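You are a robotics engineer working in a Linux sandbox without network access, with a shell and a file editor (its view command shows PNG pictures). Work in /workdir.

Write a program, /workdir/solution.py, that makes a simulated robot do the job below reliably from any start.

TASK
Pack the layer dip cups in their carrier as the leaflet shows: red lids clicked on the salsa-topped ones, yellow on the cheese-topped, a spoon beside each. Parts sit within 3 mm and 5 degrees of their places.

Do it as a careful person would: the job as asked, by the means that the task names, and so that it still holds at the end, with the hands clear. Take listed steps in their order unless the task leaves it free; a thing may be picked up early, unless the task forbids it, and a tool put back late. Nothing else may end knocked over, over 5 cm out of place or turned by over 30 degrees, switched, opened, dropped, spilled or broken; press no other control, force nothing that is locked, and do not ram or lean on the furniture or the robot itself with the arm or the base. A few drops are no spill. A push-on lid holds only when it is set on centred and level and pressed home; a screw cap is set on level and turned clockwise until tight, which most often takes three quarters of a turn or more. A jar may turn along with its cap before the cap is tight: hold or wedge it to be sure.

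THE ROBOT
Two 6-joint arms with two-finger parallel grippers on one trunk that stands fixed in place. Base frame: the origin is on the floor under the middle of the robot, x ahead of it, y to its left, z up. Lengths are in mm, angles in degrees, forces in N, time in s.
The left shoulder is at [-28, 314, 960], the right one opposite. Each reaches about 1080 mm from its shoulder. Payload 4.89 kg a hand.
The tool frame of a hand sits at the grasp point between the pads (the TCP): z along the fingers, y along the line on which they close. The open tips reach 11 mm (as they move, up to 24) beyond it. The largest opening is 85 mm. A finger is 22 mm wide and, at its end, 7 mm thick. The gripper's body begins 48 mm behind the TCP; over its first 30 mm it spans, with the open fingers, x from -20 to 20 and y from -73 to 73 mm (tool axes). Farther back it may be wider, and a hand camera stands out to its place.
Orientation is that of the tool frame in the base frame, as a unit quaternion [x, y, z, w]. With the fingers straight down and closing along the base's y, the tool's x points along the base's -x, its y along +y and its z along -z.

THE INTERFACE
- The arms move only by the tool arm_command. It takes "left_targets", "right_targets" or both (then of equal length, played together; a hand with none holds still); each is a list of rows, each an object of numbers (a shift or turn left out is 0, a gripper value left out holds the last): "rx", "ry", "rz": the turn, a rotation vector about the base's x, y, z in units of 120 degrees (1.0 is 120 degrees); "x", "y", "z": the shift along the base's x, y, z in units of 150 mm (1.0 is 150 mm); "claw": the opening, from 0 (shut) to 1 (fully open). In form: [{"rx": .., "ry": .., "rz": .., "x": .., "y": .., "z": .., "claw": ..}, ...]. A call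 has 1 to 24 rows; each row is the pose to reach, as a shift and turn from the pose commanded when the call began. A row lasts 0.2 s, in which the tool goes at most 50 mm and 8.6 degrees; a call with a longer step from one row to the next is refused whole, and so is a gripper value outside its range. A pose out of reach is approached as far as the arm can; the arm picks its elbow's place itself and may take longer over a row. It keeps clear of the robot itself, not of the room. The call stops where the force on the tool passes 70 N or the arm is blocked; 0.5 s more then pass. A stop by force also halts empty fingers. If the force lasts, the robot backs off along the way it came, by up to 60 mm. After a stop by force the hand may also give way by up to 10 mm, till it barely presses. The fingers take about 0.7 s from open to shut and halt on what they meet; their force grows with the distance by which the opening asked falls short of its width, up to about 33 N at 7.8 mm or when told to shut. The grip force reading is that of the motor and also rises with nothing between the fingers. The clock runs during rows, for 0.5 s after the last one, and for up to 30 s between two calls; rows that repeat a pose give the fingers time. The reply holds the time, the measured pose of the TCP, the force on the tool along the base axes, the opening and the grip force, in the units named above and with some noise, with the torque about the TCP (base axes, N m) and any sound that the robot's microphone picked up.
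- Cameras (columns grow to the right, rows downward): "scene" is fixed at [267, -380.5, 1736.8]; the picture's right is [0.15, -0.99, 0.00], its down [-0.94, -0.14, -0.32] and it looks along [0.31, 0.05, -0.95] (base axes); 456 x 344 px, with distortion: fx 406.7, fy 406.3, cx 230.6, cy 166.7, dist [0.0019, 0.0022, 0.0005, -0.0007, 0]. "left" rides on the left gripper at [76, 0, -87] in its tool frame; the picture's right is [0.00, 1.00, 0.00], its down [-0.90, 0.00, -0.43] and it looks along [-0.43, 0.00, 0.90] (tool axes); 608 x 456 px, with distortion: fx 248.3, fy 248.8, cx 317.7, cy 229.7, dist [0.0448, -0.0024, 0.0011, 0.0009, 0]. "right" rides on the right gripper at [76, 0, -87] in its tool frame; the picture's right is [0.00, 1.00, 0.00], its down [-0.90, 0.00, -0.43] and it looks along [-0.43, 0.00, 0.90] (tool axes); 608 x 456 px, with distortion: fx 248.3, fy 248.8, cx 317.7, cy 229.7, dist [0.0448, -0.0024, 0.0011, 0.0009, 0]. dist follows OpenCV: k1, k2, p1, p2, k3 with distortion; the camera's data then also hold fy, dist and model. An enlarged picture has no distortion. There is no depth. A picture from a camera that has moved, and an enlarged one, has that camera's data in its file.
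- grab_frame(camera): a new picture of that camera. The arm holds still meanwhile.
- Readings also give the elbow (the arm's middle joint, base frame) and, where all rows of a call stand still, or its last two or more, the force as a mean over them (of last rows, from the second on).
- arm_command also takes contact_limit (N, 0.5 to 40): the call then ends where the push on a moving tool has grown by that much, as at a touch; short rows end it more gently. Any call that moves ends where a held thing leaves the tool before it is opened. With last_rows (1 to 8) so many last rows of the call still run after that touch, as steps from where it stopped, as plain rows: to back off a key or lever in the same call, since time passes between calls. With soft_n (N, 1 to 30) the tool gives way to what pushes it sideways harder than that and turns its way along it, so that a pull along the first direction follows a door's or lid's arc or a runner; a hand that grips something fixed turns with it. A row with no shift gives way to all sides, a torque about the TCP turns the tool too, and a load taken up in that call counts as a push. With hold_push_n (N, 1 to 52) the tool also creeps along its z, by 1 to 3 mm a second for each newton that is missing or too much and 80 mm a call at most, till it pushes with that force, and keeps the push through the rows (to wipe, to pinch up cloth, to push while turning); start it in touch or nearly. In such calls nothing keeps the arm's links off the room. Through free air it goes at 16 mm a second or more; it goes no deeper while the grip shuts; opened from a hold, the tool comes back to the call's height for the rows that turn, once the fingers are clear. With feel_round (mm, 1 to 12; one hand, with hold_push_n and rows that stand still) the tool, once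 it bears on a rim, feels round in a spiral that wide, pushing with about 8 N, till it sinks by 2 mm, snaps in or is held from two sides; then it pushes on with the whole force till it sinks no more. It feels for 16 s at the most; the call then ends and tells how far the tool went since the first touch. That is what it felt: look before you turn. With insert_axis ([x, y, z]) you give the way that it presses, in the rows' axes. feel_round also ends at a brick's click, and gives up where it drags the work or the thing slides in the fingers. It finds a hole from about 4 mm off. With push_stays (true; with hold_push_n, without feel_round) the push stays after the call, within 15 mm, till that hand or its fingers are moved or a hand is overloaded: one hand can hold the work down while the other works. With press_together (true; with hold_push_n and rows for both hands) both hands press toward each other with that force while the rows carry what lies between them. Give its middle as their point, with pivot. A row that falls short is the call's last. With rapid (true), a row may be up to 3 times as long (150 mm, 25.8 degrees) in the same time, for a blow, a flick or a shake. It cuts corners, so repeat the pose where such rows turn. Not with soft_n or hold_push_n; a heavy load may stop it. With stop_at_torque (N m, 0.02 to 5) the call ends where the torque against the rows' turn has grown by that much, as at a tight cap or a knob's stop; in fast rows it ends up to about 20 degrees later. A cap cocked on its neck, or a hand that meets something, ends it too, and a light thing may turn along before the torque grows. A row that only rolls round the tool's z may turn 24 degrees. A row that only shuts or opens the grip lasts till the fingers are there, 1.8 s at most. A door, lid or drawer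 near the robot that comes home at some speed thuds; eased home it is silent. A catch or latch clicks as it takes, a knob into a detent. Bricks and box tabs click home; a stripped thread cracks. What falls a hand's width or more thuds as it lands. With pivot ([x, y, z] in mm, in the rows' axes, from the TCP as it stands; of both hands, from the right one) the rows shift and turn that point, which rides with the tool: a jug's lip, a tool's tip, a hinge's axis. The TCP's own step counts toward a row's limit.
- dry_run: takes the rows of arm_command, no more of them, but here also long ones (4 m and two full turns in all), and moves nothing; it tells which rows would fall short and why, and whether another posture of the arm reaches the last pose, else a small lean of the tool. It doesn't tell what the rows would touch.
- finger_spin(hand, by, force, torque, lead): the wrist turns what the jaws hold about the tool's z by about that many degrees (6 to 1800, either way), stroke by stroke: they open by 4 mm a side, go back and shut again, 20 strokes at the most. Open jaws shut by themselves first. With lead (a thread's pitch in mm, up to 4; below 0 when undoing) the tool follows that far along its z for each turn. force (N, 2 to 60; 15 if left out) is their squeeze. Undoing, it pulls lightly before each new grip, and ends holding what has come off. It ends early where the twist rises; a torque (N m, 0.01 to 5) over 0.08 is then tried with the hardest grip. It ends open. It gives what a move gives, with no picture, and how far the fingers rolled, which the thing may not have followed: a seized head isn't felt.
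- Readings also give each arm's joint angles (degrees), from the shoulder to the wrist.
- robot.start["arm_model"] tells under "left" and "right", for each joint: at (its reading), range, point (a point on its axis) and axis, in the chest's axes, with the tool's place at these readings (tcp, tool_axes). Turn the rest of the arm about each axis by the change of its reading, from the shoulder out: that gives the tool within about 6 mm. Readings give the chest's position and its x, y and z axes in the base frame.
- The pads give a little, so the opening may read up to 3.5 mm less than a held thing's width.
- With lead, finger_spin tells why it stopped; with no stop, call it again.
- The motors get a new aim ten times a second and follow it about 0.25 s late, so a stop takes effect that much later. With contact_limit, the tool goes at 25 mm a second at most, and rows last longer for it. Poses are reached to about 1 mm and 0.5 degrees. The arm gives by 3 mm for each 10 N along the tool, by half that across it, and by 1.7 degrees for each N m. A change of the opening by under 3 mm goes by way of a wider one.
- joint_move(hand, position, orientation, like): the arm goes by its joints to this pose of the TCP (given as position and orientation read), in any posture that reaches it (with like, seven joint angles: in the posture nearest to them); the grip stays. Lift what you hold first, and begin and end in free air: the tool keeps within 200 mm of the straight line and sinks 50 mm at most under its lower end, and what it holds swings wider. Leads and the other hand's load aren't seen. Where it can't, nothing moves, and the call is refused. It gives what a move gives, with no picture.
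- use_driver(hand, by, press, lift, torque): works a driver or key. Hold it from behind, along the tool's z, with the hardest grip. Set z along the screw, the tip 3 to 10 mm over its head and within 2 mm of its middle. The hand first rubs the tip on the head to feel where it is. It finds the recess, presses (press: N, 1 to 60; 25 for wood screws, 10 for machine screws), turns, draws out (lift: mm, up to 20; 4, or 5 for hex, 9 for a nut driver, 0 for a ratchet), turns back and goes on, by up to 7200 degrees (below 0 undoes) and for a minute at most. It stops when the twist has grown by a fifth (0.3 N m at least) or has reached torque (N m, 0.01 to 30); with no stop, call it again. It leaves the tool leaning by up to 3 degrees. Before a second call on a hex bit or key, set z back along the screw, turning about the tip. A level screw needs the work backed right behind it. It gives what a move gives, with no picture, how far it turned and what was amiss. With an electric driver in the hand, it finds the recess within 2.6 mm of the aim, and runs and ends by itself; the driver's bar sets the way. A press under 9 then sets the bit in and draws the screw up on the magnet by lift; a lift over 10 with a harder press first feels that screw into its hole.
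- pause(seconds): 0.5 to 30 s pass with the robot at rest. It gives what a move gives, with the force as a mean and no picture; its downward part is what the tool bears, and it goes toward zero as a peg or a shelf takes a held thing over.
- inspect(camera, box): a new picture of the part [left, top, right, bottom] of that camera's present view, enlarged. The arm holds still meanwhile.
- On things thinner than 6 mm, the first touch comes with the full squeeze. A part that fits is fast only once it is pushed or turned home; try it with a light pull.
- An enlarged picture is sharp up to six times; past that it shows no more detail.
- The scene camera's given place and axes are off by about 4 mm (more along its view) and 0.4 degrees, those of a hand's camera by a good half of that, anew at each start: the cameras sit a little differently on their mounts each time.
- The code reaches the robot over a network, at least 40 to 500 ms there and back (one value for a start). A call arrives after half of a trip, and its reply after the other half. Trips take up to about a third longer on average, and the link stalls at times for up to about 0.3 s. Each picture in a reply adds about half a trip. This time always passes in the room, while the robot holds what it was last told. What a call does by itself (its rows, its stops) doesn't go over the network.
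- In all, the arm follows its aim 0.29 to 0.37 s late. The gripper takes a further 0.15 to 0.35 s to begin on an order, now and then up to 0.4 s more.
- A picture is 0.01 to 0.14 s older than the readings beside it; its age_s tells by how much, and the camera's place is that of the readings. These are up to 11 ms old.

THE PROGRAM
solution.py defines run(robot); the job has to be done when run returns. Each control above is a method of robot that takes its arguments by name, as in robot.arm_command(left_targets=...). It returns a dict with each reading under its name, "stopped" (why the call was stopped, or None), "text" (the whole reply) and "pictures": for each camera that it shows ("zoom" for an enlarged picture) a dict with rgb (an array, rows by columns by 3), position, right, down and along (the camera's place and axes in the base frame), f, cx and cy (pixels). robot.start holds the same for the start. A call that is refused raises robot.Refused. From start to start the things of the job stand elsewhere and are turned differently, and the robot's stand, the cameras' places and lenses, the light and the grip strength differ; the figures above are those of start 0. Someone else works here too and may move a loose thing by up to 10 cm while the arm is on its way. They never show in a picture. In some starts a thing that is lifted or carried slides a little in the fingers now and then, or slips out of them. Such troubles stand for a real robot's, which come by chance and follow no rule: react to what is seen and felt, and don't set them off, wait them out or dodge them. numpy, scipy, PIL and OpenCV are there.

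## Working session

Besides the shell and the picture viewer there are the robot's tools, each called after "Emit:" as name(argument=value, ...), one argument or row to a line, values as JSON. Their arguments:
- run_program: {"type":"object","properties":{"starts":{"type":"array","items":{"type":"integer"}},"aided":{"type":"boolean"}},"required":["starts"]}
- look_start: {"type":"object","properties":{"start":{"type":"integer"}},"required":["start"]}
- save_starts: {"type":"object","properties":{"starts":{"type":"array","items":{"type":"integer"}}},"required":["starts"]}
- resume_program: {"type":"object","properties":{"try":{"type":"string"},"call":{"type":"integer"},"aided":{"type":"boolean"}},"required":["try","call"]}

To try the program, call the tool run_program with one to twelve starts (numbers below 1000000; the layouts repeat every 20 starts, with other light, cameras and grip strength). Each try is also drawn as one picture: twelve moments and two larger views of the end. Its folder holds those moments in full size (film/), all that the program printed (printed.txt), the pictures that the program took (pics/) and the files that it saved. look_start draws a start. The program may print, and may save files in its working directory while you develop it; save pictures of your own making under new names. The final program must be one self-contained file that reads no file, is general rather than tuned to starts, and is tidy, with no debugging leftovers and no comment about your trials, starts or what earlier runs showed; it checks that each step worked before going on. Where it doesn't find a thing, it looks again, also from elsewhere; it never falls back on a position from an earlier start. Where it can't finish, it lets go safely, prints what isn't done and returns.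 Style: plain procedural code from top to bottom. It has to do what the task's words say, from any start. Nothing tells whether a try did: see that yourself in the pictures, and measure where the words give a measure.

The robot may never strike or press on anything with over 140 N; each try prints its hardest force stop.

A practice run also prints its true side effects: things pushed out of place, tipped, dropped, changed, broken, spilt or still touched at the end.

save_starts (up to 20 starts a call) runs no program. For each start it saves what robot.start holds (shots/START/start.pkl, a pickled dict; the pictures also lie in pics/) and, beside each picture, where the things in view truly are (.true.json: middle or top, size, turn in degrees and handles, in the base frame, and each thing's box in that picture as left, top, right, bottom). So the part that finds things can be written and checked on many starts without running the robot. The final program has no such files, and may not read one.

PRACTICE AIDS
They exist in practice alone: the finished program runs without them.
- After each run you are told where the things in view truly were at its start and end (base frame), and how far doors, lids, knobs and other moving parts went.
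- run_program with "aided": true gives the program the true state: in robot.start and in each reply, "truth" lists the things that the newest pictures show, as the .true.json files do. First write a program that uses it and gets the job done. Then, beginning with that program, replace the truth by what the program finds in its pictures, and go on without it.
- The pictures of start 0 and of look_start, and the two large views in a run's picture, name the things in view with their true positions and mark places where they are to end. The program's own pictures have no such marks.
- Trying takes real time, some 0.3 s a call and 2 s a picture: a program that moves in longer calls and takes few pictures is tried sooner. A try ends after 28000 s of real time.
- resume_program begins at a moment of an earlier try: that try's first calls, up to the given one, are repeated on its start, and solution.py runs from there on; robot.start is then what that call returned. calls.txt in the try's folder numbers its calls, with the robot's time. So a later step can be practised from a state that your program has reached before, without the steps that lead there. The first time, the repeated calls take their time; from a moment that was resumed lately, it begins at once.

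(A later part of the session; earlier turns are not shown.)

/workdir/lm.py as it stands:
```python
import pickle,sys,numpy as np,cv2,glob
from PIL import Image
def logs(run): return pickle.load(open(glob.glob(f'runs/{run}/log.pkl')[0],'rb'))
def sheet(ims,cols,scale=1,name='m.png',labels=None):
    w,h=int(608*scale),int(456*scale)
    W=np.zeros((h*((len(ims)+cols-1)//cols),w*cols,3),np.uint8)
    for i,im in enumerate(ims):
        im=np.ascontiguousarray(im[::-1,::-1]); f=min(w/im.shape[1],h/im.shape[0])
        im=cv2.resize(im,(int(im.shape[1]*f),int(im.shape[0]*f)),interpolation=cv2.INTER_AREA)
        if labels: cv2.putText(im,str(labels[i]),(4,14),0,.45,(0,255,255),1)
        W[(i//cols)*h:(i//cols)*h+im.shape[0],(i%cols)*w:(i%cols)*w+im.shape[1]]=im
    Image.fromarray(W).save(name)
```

```bash
cd /workdir && cut -c1-700 runs/009_start19/out.txt | grep -v "^truth"; ls runs/009_start19/pics; python -c "
from lm import *
fs=sorted(glob.glob('runs/009_start19/pics/*right.png'))[-2:]
sheet([np.array(Image.open(f).convert('RGB')) for f in fs],2,1.4)"
```

```text
time: 6.4
left_position: [399.4, 329.6, 1119.3]
left_orientation: [0.0, 1.0, 0.0, 0.0]
left_force: [0.1, 0.9, 0.0]
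left_wrist_torque: [-0.01, -0.01, -0.01]
left_finger_gap: 85.0
left_grip_force: 0.1
left_joint angles: [-7.5, -23.2, 0.0, 111.6, 88.4, 90.0, -7.5]
left_elbow: [-103.3, 391.1, 1349.9]
right_position: [344.4, -289.2, 1290.7]
right_orientation: [0.001, 0.995, -0.001, 0.104]
right_force: [-0.1, 1.5, 0.8]
right_wrist_torque: [0.03, -0.02, 0.0]
right_finger_gap: 85.1
right_grip_force: 0.1
right_joint angles: [-0.6, -30.1, 0.0, 92.9, 74.7, 90.1, -0.4]
right_elbow: [-153.3, -411.8, 1326.6]
right joints allow a turn about the tool's z of: [170.0, -170.0]
chest position: [-0.2, -0.1, 960.0]
chest axes: [[1.0, 0.0, 0.0], [0.0, 1.0, 0.0], [0.0, 0.0, 1.0]]
time: 12.1
left_position: [399.5, 329.7, 1119.3]
left_orientation: [0.0, 1.0, 0.0, 0.0]
left_force: [0.3, 0.2, -0.2]
left_wrist_torque: [0.03, 0.02, 0.02]
left_finger_gap: 85.0
left_grip_force: 0.1
left_joint angles: [-7.5, -23.2, 0.0, 111.6, 88.4, 90.0, -7.5]
left_elbow: [-103.3, 391.1, 1349.9]
right_position: [500.5, -300.3, 959.9]
right_orientation: [0.002, 1.0, 0.002, 0.0]
right_force: [-0.9, -0.2, -0.3]
right_wrist_torque: [0.0, 0.02, -0.01]
right_finger_gap: 84.6
right_grip_force: 0.0
right_joint angles: [-2.0, -1.4, 0.0, 119.2, 117.8, 89.8, -1.8]
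right_elbow: [49.3, -414.3, 1383.3]
right joints allow a turn about the tool's z of: [170.0, -170.0]
chest position: [-0.1, -0.1, 960.0]
chest axes: [[1.0, 0.0001, -0.0001], [-0.0001, 1.0, 0.0], [0.0001, 0.0, 1.0]]
[([600, -300, 800], 0, 0)] -> {'stopped': None, 'text': 'every row is in reach', 'every row is in reach': '', 'truth': [{'name': 'cup carrier', 'centre': [462.0, -249.0, 756.0], 'size': [224.0, 168.0, 32.0], 'yaw': -104.0, 'tilt': 0, 'foot_top_z': [740.0, 772.0]}, {'name': 'hot dip cup', 'centre': [574.0, -50.0, 774.0], 'size': [52.0, 52.0, 68.0], 'yaw': -87.0, 'tilt': 0, 'foot_top_z': [740.0, 808.0]}, {'name': 'tasting spoon', 'centre': [281.0, -143.0, 793.0], 'size': [4.0, 18.0, 98.0], 'yaw': -101.0, 'tilt': 3, 'foot_top_z': [744.0, 842.0]}, {'name': 'hot dip cup', 'centre': [280.0, -9.0, 774.0], 'size': [52.0, 52.0, 68.0], 'yaw': -32.0, 'tilt': 0, 'foot_top_z': [740.0, 808.0]}, {'name': '
[([229, -364, 950], 0, 0), ([229, -364, 762], 0, 0)] -> {'stopped': None, 'text': "right hand would fall short: row 2 (row 2: the arm would meet the robot's body; short by 186.0 mm and 0.0 degrees; no clear posture reaches the last pose from here; it does with the tool turned by [-15.0, 0.0, 0.0] degrees about the base axes)", 'right hand would fall short': "row 2 (row 2: the arm would meet the robot's body; short by 186.0 mm and 0.0 degrees; no clear posture reaches the last pose from here; it does with the tool turned by [-15.0, 0.0, 0.0] degrees about the base axes)", 'truth': [{'name': 'cup carrier', 'centre': [462.0, -249.0, 756.0], 'size': [224.0, 168.0, 32.0], 'yaw': -104.0, 'tilt': 0
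[([260, -364, 950], 0, 0), ([260, -364, 762], 0, 0)] -> {'stopped': None, 'text': "right hand would fall short: row 2 (row 2: the arm would meet the robot's body; short by 151.0 mm and 0.0 degrees; another posture of the arm reaches the last pose)", 'right hand would fall short': "row 2 (row 2: the arm would meet the robot's body; short by 151.0 mm and 0.0 degrees; another posture of the arm reaches the last pose)", 'truth': [{'name': 'cup carrier', 'centre': [462.0, -249.0, 756.0], 'size': [224.0, 168.0, 32.0], 'yaw': -104.0, 'tilt': 0, 'foot_top_z': [740.0, 772.0]}, {'name': 'hot dip cup', 'centre': [574.0, -50.0, 774.0], 'size': [52.0, 52.0, 68.0], 'yaw': -87.0, 'tilt': 0, 'foot_top_z': [
[([280, -364, 950], 0, 0), ([280, -364, 762], 0, 0)] -> {'stopped': None, 'text': "right hand would fall short: row 2 (row 2: the arm would meet the robot's body; short by 86.0 mm and 0.0 degrees; another posture of the arm reaches the last pose)", 'right hand would fall short': "row 2 (row 2: the arm would meet the robot's body; short by 86.0 mm and 0.0 degrees; another posture of the arm reaches the last pose)", 'truth': [{'name': 'cup carrier', 'centre': [462.0, -249.0, 756.0], 'size': [224.0, 168.0, 32.0], 'yaw': -104.0, 'tilt': 0, 'foot_top_z': [740.0, 772.0]}, {'name': 'hot dip cup', 'centre': [574.0, -50.0, 774.0], 'size': [52.0, 52.0, 68.0], 'yaw': -87.0, 'tilt': 0, 'foot_top_z': [74
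[([259, -310, 950], 0, 0), ([259, -310, 832], 0, 0)] -> {'stopped': None, 'text': "right hand would fall short: row 2 (row 2: the arm would meet the robot's body; short by 38.0 mm and 0.0 degrees; no clear posture reaches the last pose from here; it does with the tool turned by [-15.0, 0.0, 0.0] degrees about the base axes)", 'right hand would fall short': "row 2 (row 2: the arm would meet the robot's body; short by 38.0 mm and 0.0 degrees; no clear posture reaches the last pose from here; it does with the tool turned by [-15.0, 0.0, 0.0] degrees about the base axes)", 'truth': [{'name': 'cup carrier', 'centre': [462.0, -249.0, 756.0], 'size': [224.0, 168.0, 32.0], 'yaw': -104.0, 'tilt': 0, 
[([240, -310, 950], 0, 0), ([240, -310, 832], 0, 0)] -> {'stopped': None, 'text': "right hand would fall short: row 2 (row 2: the arm would meet the robot's body; short by 87.0 mm and 0.0 degrees; no clear posture reaches the last pose from here; it does with the tool turned by [-15.0, 0.0, 0.0] degrees about the base axes)", 'right hand would fall short': "row 2 (row 2: the arm would meet the robot's body; short by 87.0 mm and 0.0 degrees; no clear posture reaches the last pose from here; it does with the tool turned by [-15.0, 0.0, 0.0] degrees about the base axes)", 'truth': [{'name': 'cup carrier', 'centre': [462.0, -249.0, 756.0], 'size': [224.0, 168.0, 32.0], 'yaw': -104.0, 'tilt': 0, 
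[([260, -200, 950], 0, 0), ([260, -200, 832], 0, 0)] -> {'stopped': None, 'text': 'every row is in reach', 'every row is in reach': '', 'truth': [{'name': 'cup carrier', 'centre': [462.0, -249.0, 756.0], 'size': [224.0, 168.0, 32.0], 'yaw': -104.0, 'tilt': 0, 'foot_top_z': [740.0, 772.0]}, {'name': 'hot dip cup', 'centre': [574.0, -50.0, 774.0], 'size': [52.0, 52.0, 68.0], 'yaw': -87.0, 'tilt': 0, 'foot_top_z': [740.0, 808.0]}, {'name': 'tasting spoon', 'centre': [281.0, -143.0, 793.0], 'size': [4.0, 18.0, 98.0], 'yaw': -101.0, 'tilt': 3, 'foot_top_z': [744.0, 842.0]}, {'name': 'hot dip cup', 'centre': [280.0, -9.0, 774.0], 'size': [52.0, 52.0, 68.0], 'yaw': -32.0, 'tilt': 0, 'foot_top_z': [
[([200, -200, 950], 0, 0), ([200, -200, 832], 0, 0)] -> {'stopped': None, 'text': 'every row is in reach', 'every row is in reach': '', 'truth': [{'name': 'cup carrier', 'centre': [462.0, -249.0, 756.0], 'size': [224.0, 168.0, 32.0], 'yaw': -104.0, 'tilt': 0, 'foot_top_z': [740.0, 772.0]}, {'name': 'hot dip cup', 'centre': [574.0, -50.0, 774.0], 'size': [52.0, 52.0, 68.0], 'yaw': -87.0, 'tilt': 0, 'foot_top_z': [740.0, 808.0]}, {'name': 'tasting spoon', 'centre': [281.0, -143.0, 793.0], 'size': [4.0, 18.0, 98.0], 'yaw': -101.0, 'tilt': 3, 'foot_top_z': [744.0, 842.0]}, {'name': 'hot dip cup', 'centre': [280.0, -9.0, 774.0], 'size': [52.0, 52.0, 68.0], 'yaw': -32.0, 'tilt': 0, 'foot_top_z': [
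[([280, -420, 950], 0, 0), ([280, -420, 832], 0, 0)] -> {'stopped': None, 'text': "right hand would fall short: row 2 (row 2: the arm would meet the robot's body; short by 22.0 mm and 0.0 degrees; no clear posture reaches the last pose from here; it does with the tool turned by [-11.0, 11.0, 0.0] degrees about the base axes)", 'right hand would fall short': "row 2 (row 2: the arm would meet the robot's body; short by 22.0 mm and 0.0 degrees; no clear posture reaches the last pose from here; it does with the tool turned by [-11.0, 11.0, 0.0] degrees about the base axes)", 'truth': [{'name': 'cup carrier', 'centre': [462.0, -249.0, 756.0], 'size': [224.0, 168.0, 32.0], 'yaw': -104.0, 'tilt': 0
[([229, -364, 950], 0, 12), ([229, -364, 762], 0, 12)] -> {'stopped': None, 'text': "right hand would fall short: row 2 (row 2: the arm would meet the robot's body; short by 136.0 mm and 0.0 degrees; another posture of the arm reaches the last pose)", 'right hand would fall short': "row 2 (row 2: the arm would meet the robot's body; short by 136.0 mm and 0.0 degrees; another posture of the arm reaches the last pose)", 'truth': [{'name': 'cup carrier', 'centre': [462.0, -249.0, 756.0], 'size': [224.0, 168.0, 32.0], 'yaw': -104.0, 'tilt': 0, 'foot_top_z': [740.0, 772.0]}, {'name': 'hot dip cup', 'centre': [574.0, -50.0, 774.0], 'size': [52.0, 52.0, 68.0], 'yaw': -87.0, 'tilt': 0, 'foot_top_z':
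[([229, -364, 950], 0, 24), ([229, -364, 762], 0, 24)] -> {'stopped': None, 'text': 'every row is in reach', 'every row is in reach': '', 'truth': [{'name': 'cup carrier', 'centre': [462.0, -249.0, 756.0], 'size': [224.0, 168.0, 32.0], 'yaw': -104.0, 'tilt': 0, 'foot_top_z': [740.0, 772.0]}, {'name': 'hot dip cup', 'centre': [574.0, -50.0, 774.0], 'size': [52.0, 52.0, 68.0], 'yaw': -87.0, 'tilt': 0, 'foot_top_z': [740.0, 808.0]}, {'name': 'tasting spoon', 'centre': [281.0, -143.0, 793.0], 'size': [4.0, 18.0, 98.0], 'yaw': -101.0, 'tilt': 3, 'foot_top_z': [744.0, 842.0]}, {'name': 'hot dip cup', 'centre': [280.0, -9.0, 774.0], 'size': [52.0, 52.0, 68.0], 'yaw': -32.0, 'tilt': 0, 'foot_top_z':
[([500, -300, 960], 67.5, 0), ([700, -100, 950], 135, 0), ([700, -100, 800], 135, 0)] -> {'stopped': None, 'text': 'every row is in reach', 'every row is in reach': '', 'truth': [{'name': 'cup carrier', 'centre': [462.0, -249.0, 756.0], 'size': [224.0, 168.0, 32.0], 'yaw': -104.0, 'tilt': 0, 'foot_top_z': [740.0, 772.0]}, {'name': 'hot dip cup', 'centre': [574.0, -50.0, 774.0], 'size': [52.0, 52.0, 68.0], 'yaw': -87.0, 'tilt': 0, 'foot_top_z': [740.0, 808.0]}, {'name': 'tasting spoon', 'centre': [281.0, -143.0, 793.0], 'size': [4.0, 18.0, 98.0], 'yaw': -101.0, 'tilt': 3, 'foot_top_z': [744.0, 842.0]}, {'name': 'hot dip cup', 'centre': [280.0, -9.0, 774.0], 'size': [52.0, 52.0, 68.0], 'yaw': 
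[([500, -300, 960], 67.5, 0), ([500, -550, 950], 135, 0), ([500, -550, 800], 135, 0)] -> {'stopped': None, 'text': 'every row is in reach', 'every row is in reach': '', 'truth': [{'name': 'cup carrier', 'centre': [462.0, -249.0, 756.0], 'size': [224.0, 168.0, 32.0], 'yaw': -104.0, 'tilt': 0, 'foot_top_z': [740.0, 772.0]}, {'name': 'hot dip cup', 'centre': [574.0, -50.0, 774.0], 'size': [52.0, 52.0, 68.0], 'yaw': -87.0, 'tilt': 0, 'foot_top_z': [740.0, 808.0]}, {'name': 'tasting spoon', 'centre': [281.0, -143.0, 793.0], 'size': [4.0, 18.0, 98.0], 'yaw': -101.0, 'tilt': 3, 'foot_top_z': [744.0, 842.0]}, {'name': 'hot dip cup', 'centre': [280.0, -9.0, 774.0], 'size': [52.0, 52.0, 68.0], 'yaw': 
[([500, -300, 960], 80.0, 0), ([700, -100, 950], 160, 0), ([700, -100, 800], 160, 0)] -> {'stopped': None, 'text': 'every row is in reach', 'every row is in reach': '', 'truth': [{'name': 'cup carrier', 'centre': [462.0, -249.0, 756.0], 'size': [224.0, 168.0, 32.0], 'yaw': -104.0, 'tilt': 0, 'foot_top_z': [740.0, 772.0]}, {'name': 'hot dip cup', 'centre': [574.0, -50.0, 774.0], 'size': [52.0, 52.0, 68.0], 'yaw': -87.0, 'tilt': 0, 'foot_top_z': [740.0, 808.0]}, {'name': 'tasting spoon', 'centre': [281.0, -143.0, 793.0], 'size': [4.0, 18.0, 98.0], 'yaw': -101.0, 'tilt': 3, 'foot_top_z': [744.0, 842.0]}, {'name': 'hot dip cup', 'centre': [280.0, -9.0, 774.0], 'size': [52.0, 52.0, 68.0], 'yaw': 
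[([500, -300, 960], 80.0, 0), ([500, -550, 950], 160, 0), ([500, -550, 800], 160, 0)] -> {'stopped': None, 'text': 'right hand would fall short: row 2, 3 (row 2: joint 6 at its end (1 is at the shoulder); short by 41.0 mm and 13.0 degrees; another posture of the arm reaches the last pose)', 'right hand would fall short': 'row 2, 3 (row 2: joint 6 at its end (1 is at the shoulder); short by 41.0 mm and 13.0 degrees; another posture of the arm reaches the last pose)', 'truth': [{'name': 'cup carrier', 'centre': [462.0, -249.0, 756.0], 'size': [224.0, 168.0, 32.0], 'yaw': -104.0, 'tilt': 0, 'foot_top_z': [740.0, 772.0]}, {'name': 'hot dip cup', 'centre': [574.0, -50.0, 774.0], 'size': [52.0, 52
[([500, -300, 960], 87.5, 0), ([700, -100, 950], 175, 0), ([700, -100, 800], 175, 0)] -> {'stopped': None, 'text': 'every row is in reach', 'every row is in reach': '', 'truth': [{'name': 'cup carrier', 'centre': [462.0, -249.0, 756.0], 'size': [224.0, 168.0, 32.0], 'yaw': -104.0, 'tilt': 0, 'foot_top_z': [740.0, 772.0]}, {'name': 'hot dip cup', 'centre': [574.0, -50.0, 774.0], 'size': [52.0, 52.0, 68.0], 'yaw': -87.0, 'tilt': 0, 'foot_top_z': [740.0, 808.0]}, {'name': 'tasting spoon', 'centre': [281.0, -143.0, 793.0], 'size': [4.0, 18.0, 98.0], 'yaw': -101.0, 'tilt': 3, 'foot_top_z': [744.0, 842.0]}, {'name': 'hot dip cup', 'centre': [280.0, -9.0, 774.0], 'size': [52.0, 52.0, 68.0], 'yaw': 
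[([500, -300, 960], 87.5, 0), ([500, -550, 950], 175, 0), ([500, -550, 800], 175, 0)] -> {'stopped': None, 'text': 'right hand would fall short: row 2, 3 (row 2: joint 6 at its end (1 is at the shoulder); short by 71.0 mm and 25.0 degrees; another posture of the arm reaches the last pose)', 'right hand would fall short': 'row 2, 3 (row 2: joint 6 at its end (1 is at the shoulder); short by 71.0 mm and 25.0 degrees; another posture of the arm reaches the last pose)', 'truth': [{'name': 'cup carrier', 'centre': [462.0, -249.0, 756.0], 'size': [224.0, 168.0, 32.0], 'yaw': -104.0, 'tilt': 0, 'foot_top_z': [740.0, 772.0]}, {'name': 'hot dip cup', 'centre': [574.0, -50.0, 774.0], 'size': [52.0, 52
[([500, -300, 960], -67.5, 0), ([700, -100, 950], -135, 0), ([700, -100, 800], -135, 0)] -> {'stopped': None, 'text': 'every row is in reach', 'every row is in reach': '', 'truth': [{'name': 'cup carrier', 'centre': [462.0, -249.0, 756.0], 'size': [224.0, 168.0, 32.0], 'yaw': -104.0, 'tilt': 0, 'foot_top_z': [740.0, 772.0]}, {'name': 'hot dip cup', 'centre': [574.0, -50.0, 774.0], 'size': [52.0, 52.0, 68.0], 'yaw': -87.0, 'tilt': 0, 'foot_top_z': [740.0, 808.0]}, {'name': 'tasting spoon', 'centre': [281.0, -143.0, 793.0], 'size': [4.0, 18.0, 98.0], 'yaw': -101.0, 'tilt': 3, 'foot_top_z': [744.0, 842.0]}, {'name': 'hot dip cup', 'centre': [280.0, -9.0, 774.0], 'size': [52.0, 52.0, 68.0], 'yaw
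[([500, -300, 960], -67.5, 0), ([500, -550, 950], -135, 0), ([500, -550, 800], -135, 0)] -> {'stopped': None, 'text': 'every row is in reach', 'every row is in reach': '', 'truth': [{'name': 'cup carrier', 'centre': [462.0, -249.0, 756.0], 'size': [224.0, 168.0, 32.0], 'yaw': -104.0, 'tilt': 0, 'foot_top_z': [740.0, 772.0]}, {'name': 'hot dip cup', 'centre': [574.0, -50.0, 774.0], 'size': [52.0, 52.0, 68.0], 'yaw': -87.0, 'tilt': 0, 'foot_top_z': [740.0, 808.0]}, {'name': 'tasting spoon', 'centre': [281.0, -143.0, 793.0], 'size': [4.0, 18.0, 98.0], 'yaw': -101.0, 'tilt': 3, 'foot_top_z': [744.0, 842.0]}, {'name': 'hot dip cup', 'centre': [280.0, -9.0, 774.0], 'size': [52.0, 52.0, 68.0], 'yaw
[([500, -300, 960], -80.0, 0), ([700, -100, 950], -160, 0), ([700, -100, 800], -160, 0)] -> {'stopped': None, 'text': 'every row is in reach', 'every row is in reach': '', 'truth': [{'name': 'cup carrier', 'centre': [462.0, -249.0, 756.0], 'size': [224.0, 168.0, 32.0], 'yaw': -104.0, 'tilt': 0, 'foot_top_z': [740.0, 772.0]}, {'name': 'hot dip cup', 'centre': [574.0, -50.0, 774.0], 'size': [52.0, 52.0, 68.0], 'yaw': -87.0, 'tilt': 0, 'foot_top_z': [740.0, 808.0]}, {'name': 'tasting spoon', 'centre': [281.0, -143.0, 793.0], 'size': [4.0, 18.0, 98.0], 'yaw': -101.0, 'tilt': 3, 'foot_top_z': [744.0, 842.0]}, {'name': 'hot dip cup', 'centre': [280.0, -9.0, 774.0], 'size': [52.0, 52.0, 68.0], 'yaw
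[([500, -300, 960], -80.0, 0), ([500, -550, 950], -160, 0), ([500, -550, 800], -160, 0)] -> {'stopped': None, 'text': 'every row is in reach', 'every row is in reach': '', 'truth': [{'name': 'cup carrier', 'centre': [462.0, -249.0, 756.0], 'size': [224.0, 168.0, 32.0], 'yaw': -104.0, 'tilt': 0, 'foot_top_z': [740.0, 772.0]}, {'name': 'hot dip cup', 'centre': [574.0, -50.0, 774.0], 'size': [52.0, 52.0, 68.0], 'yaw': -87.0, 'tilt': 0, 'foot_top_z': [740.0, 808.0]}, {'name': 'tasting spoon', 'centre': [281.0, -143.0, 793.0], 'size': [4.0, 18.0, 98.0], 'yaw': -101.0, 'tilt': 3, 'foot_top_z': [744.0, 842.0]}, {'name': 'hot dip cup', 'centre': [280.0, -9.0, 774.0], 'size': [52.0, 52.0, 68.0], 'yaw
[([500, -300, 960], -87.5, 0), ([700, -100, 950], -175, 0), ([700, -100, 800], -175, 0)] -> {'stopped': None, 'text': 'right hand would fall short: row 2, 3 (row 2: joint 6 at its end (1 is at the shoulder); short by 42.0 mm and 14.0 degrees; another posture of the arm reaches the last pose)', 'right hand would fall short': 'row 2, 3 (row 2: joint 6 at its end (1 is at the shoulder); short by 42.0 mm and 14.0 degrees; another posture of the arm reaches the last pose)', 'truth': [{'name': 'cup carrier', 'centre': [462.0, -249.0, 756.0], 'size': [224.0, 168.0, 32.0], 'yaw': -104.0, 'tilt': 0, 'foot_top_z': [740.0, 772.0]}, {'name': 'hot dip cup', 'centre': [574.0, -50.0, 774.0], 'size': [52.0,
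[([500, -300, 960], -87.5, 0), ([500, -550, 950], -175, 0), ([500, -550, 800], -175, 0)] -> {'stopped': None, 'text': 'every row is in reach', 'every row is in reach': '', 'truth': [{'name': 'cup carrier', 'centre': [462.0, -249.0, 756.0], 'size': [224.0, 168.0, 32.0], 'yaw': -104.0, 'tilt': 0, 'foot_top_z': [740.0, 772.0]}, {'name': 'hot dip cup', 'centre': [574.0, -50.0, 774.0], 'size': [52.0, 52.0, 68.0], 'yaw': -87.0, 'tilt': 0, 'foot_top_z': [740.0, 808.0]}, {'name': 'tasting spoon', 'centre': [281.0, -143.0, 793.0], 'size': [4.0, 18.0, 98.0], 'yaw': -101.0, 'tilt': 3, 'foot_top_z': [744.0, 842.0]}, {'name': 'hot dip cup', 'centre': [280.0, -9.0, 774.0], 'size': [52.0, 52.0, 68.0], 'yaw
[([900, -100, 950], 90, 0), ([900, -100, 762], 90, 0)] -> {'stopped': None, 'text': 'right hand would fall short: row 1 (row 1: joint 3 at its end (1 is at the shoulder); short by 5.0 mm and 1.0 degrees; another posture of the arm reaches the last pose)', 'right hand would fall short': 'row 1 (row 1: joint 3 at its end (1 is at the shoulder); short by 5.0 mm and 1.0 degrees; another posture of the arm reaches the last pose)', 'truth': [{'name': 'cup carrier', 'centre': [462.0, -249.0, 756.0], 'size': [224.0, 168.0, 32.0], 'yaw': -104.0, 'tilt': 0, 'foot_top_z': [740.0, 772.0]}, {'name': 'hot dip cup', 'centre': [574.0, -50.0, 774.0], 'size': [52.0, 52.0, 68.0], 'yaw': -87.0, 'tilt': 0, 'foot
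[([1000, -550, 950], 90, 0), ([1000, -550, 762], 90, 0)] -> {'stopped': None, 'text': 'right hand would fall short: row 1, 2 (row 1: joint 3 at its end (1 is at the shoulder); short by 58.0 mm and 10.0 degrees; no clear posture reaches the last pose from here; it does with the tool turned by [0.0, -30.0, 0.0] degrees about the base axes)', 'right hand would fall short': 'row 1, 2 (row 1: joint 3 at its end (1 is at the shoulder); short by 58.0 mm and 10.0 degrees; no clear posture reaches the last pose from here; it does with the tool turned by [0.0, -30.0, 0.0] degrees about the base axes)', 'truth': [{'name': 'cup carrier', 'centre': [462.0, -249.0, 756.0], 'size': [224.0, 168.0, 32.0], 'y
000_left.json
000_left.png
000_right.json
000_right.png
000_scene.json
000_scene.png
005_right.json
005_right.png
007_right.json
007_right.png
```

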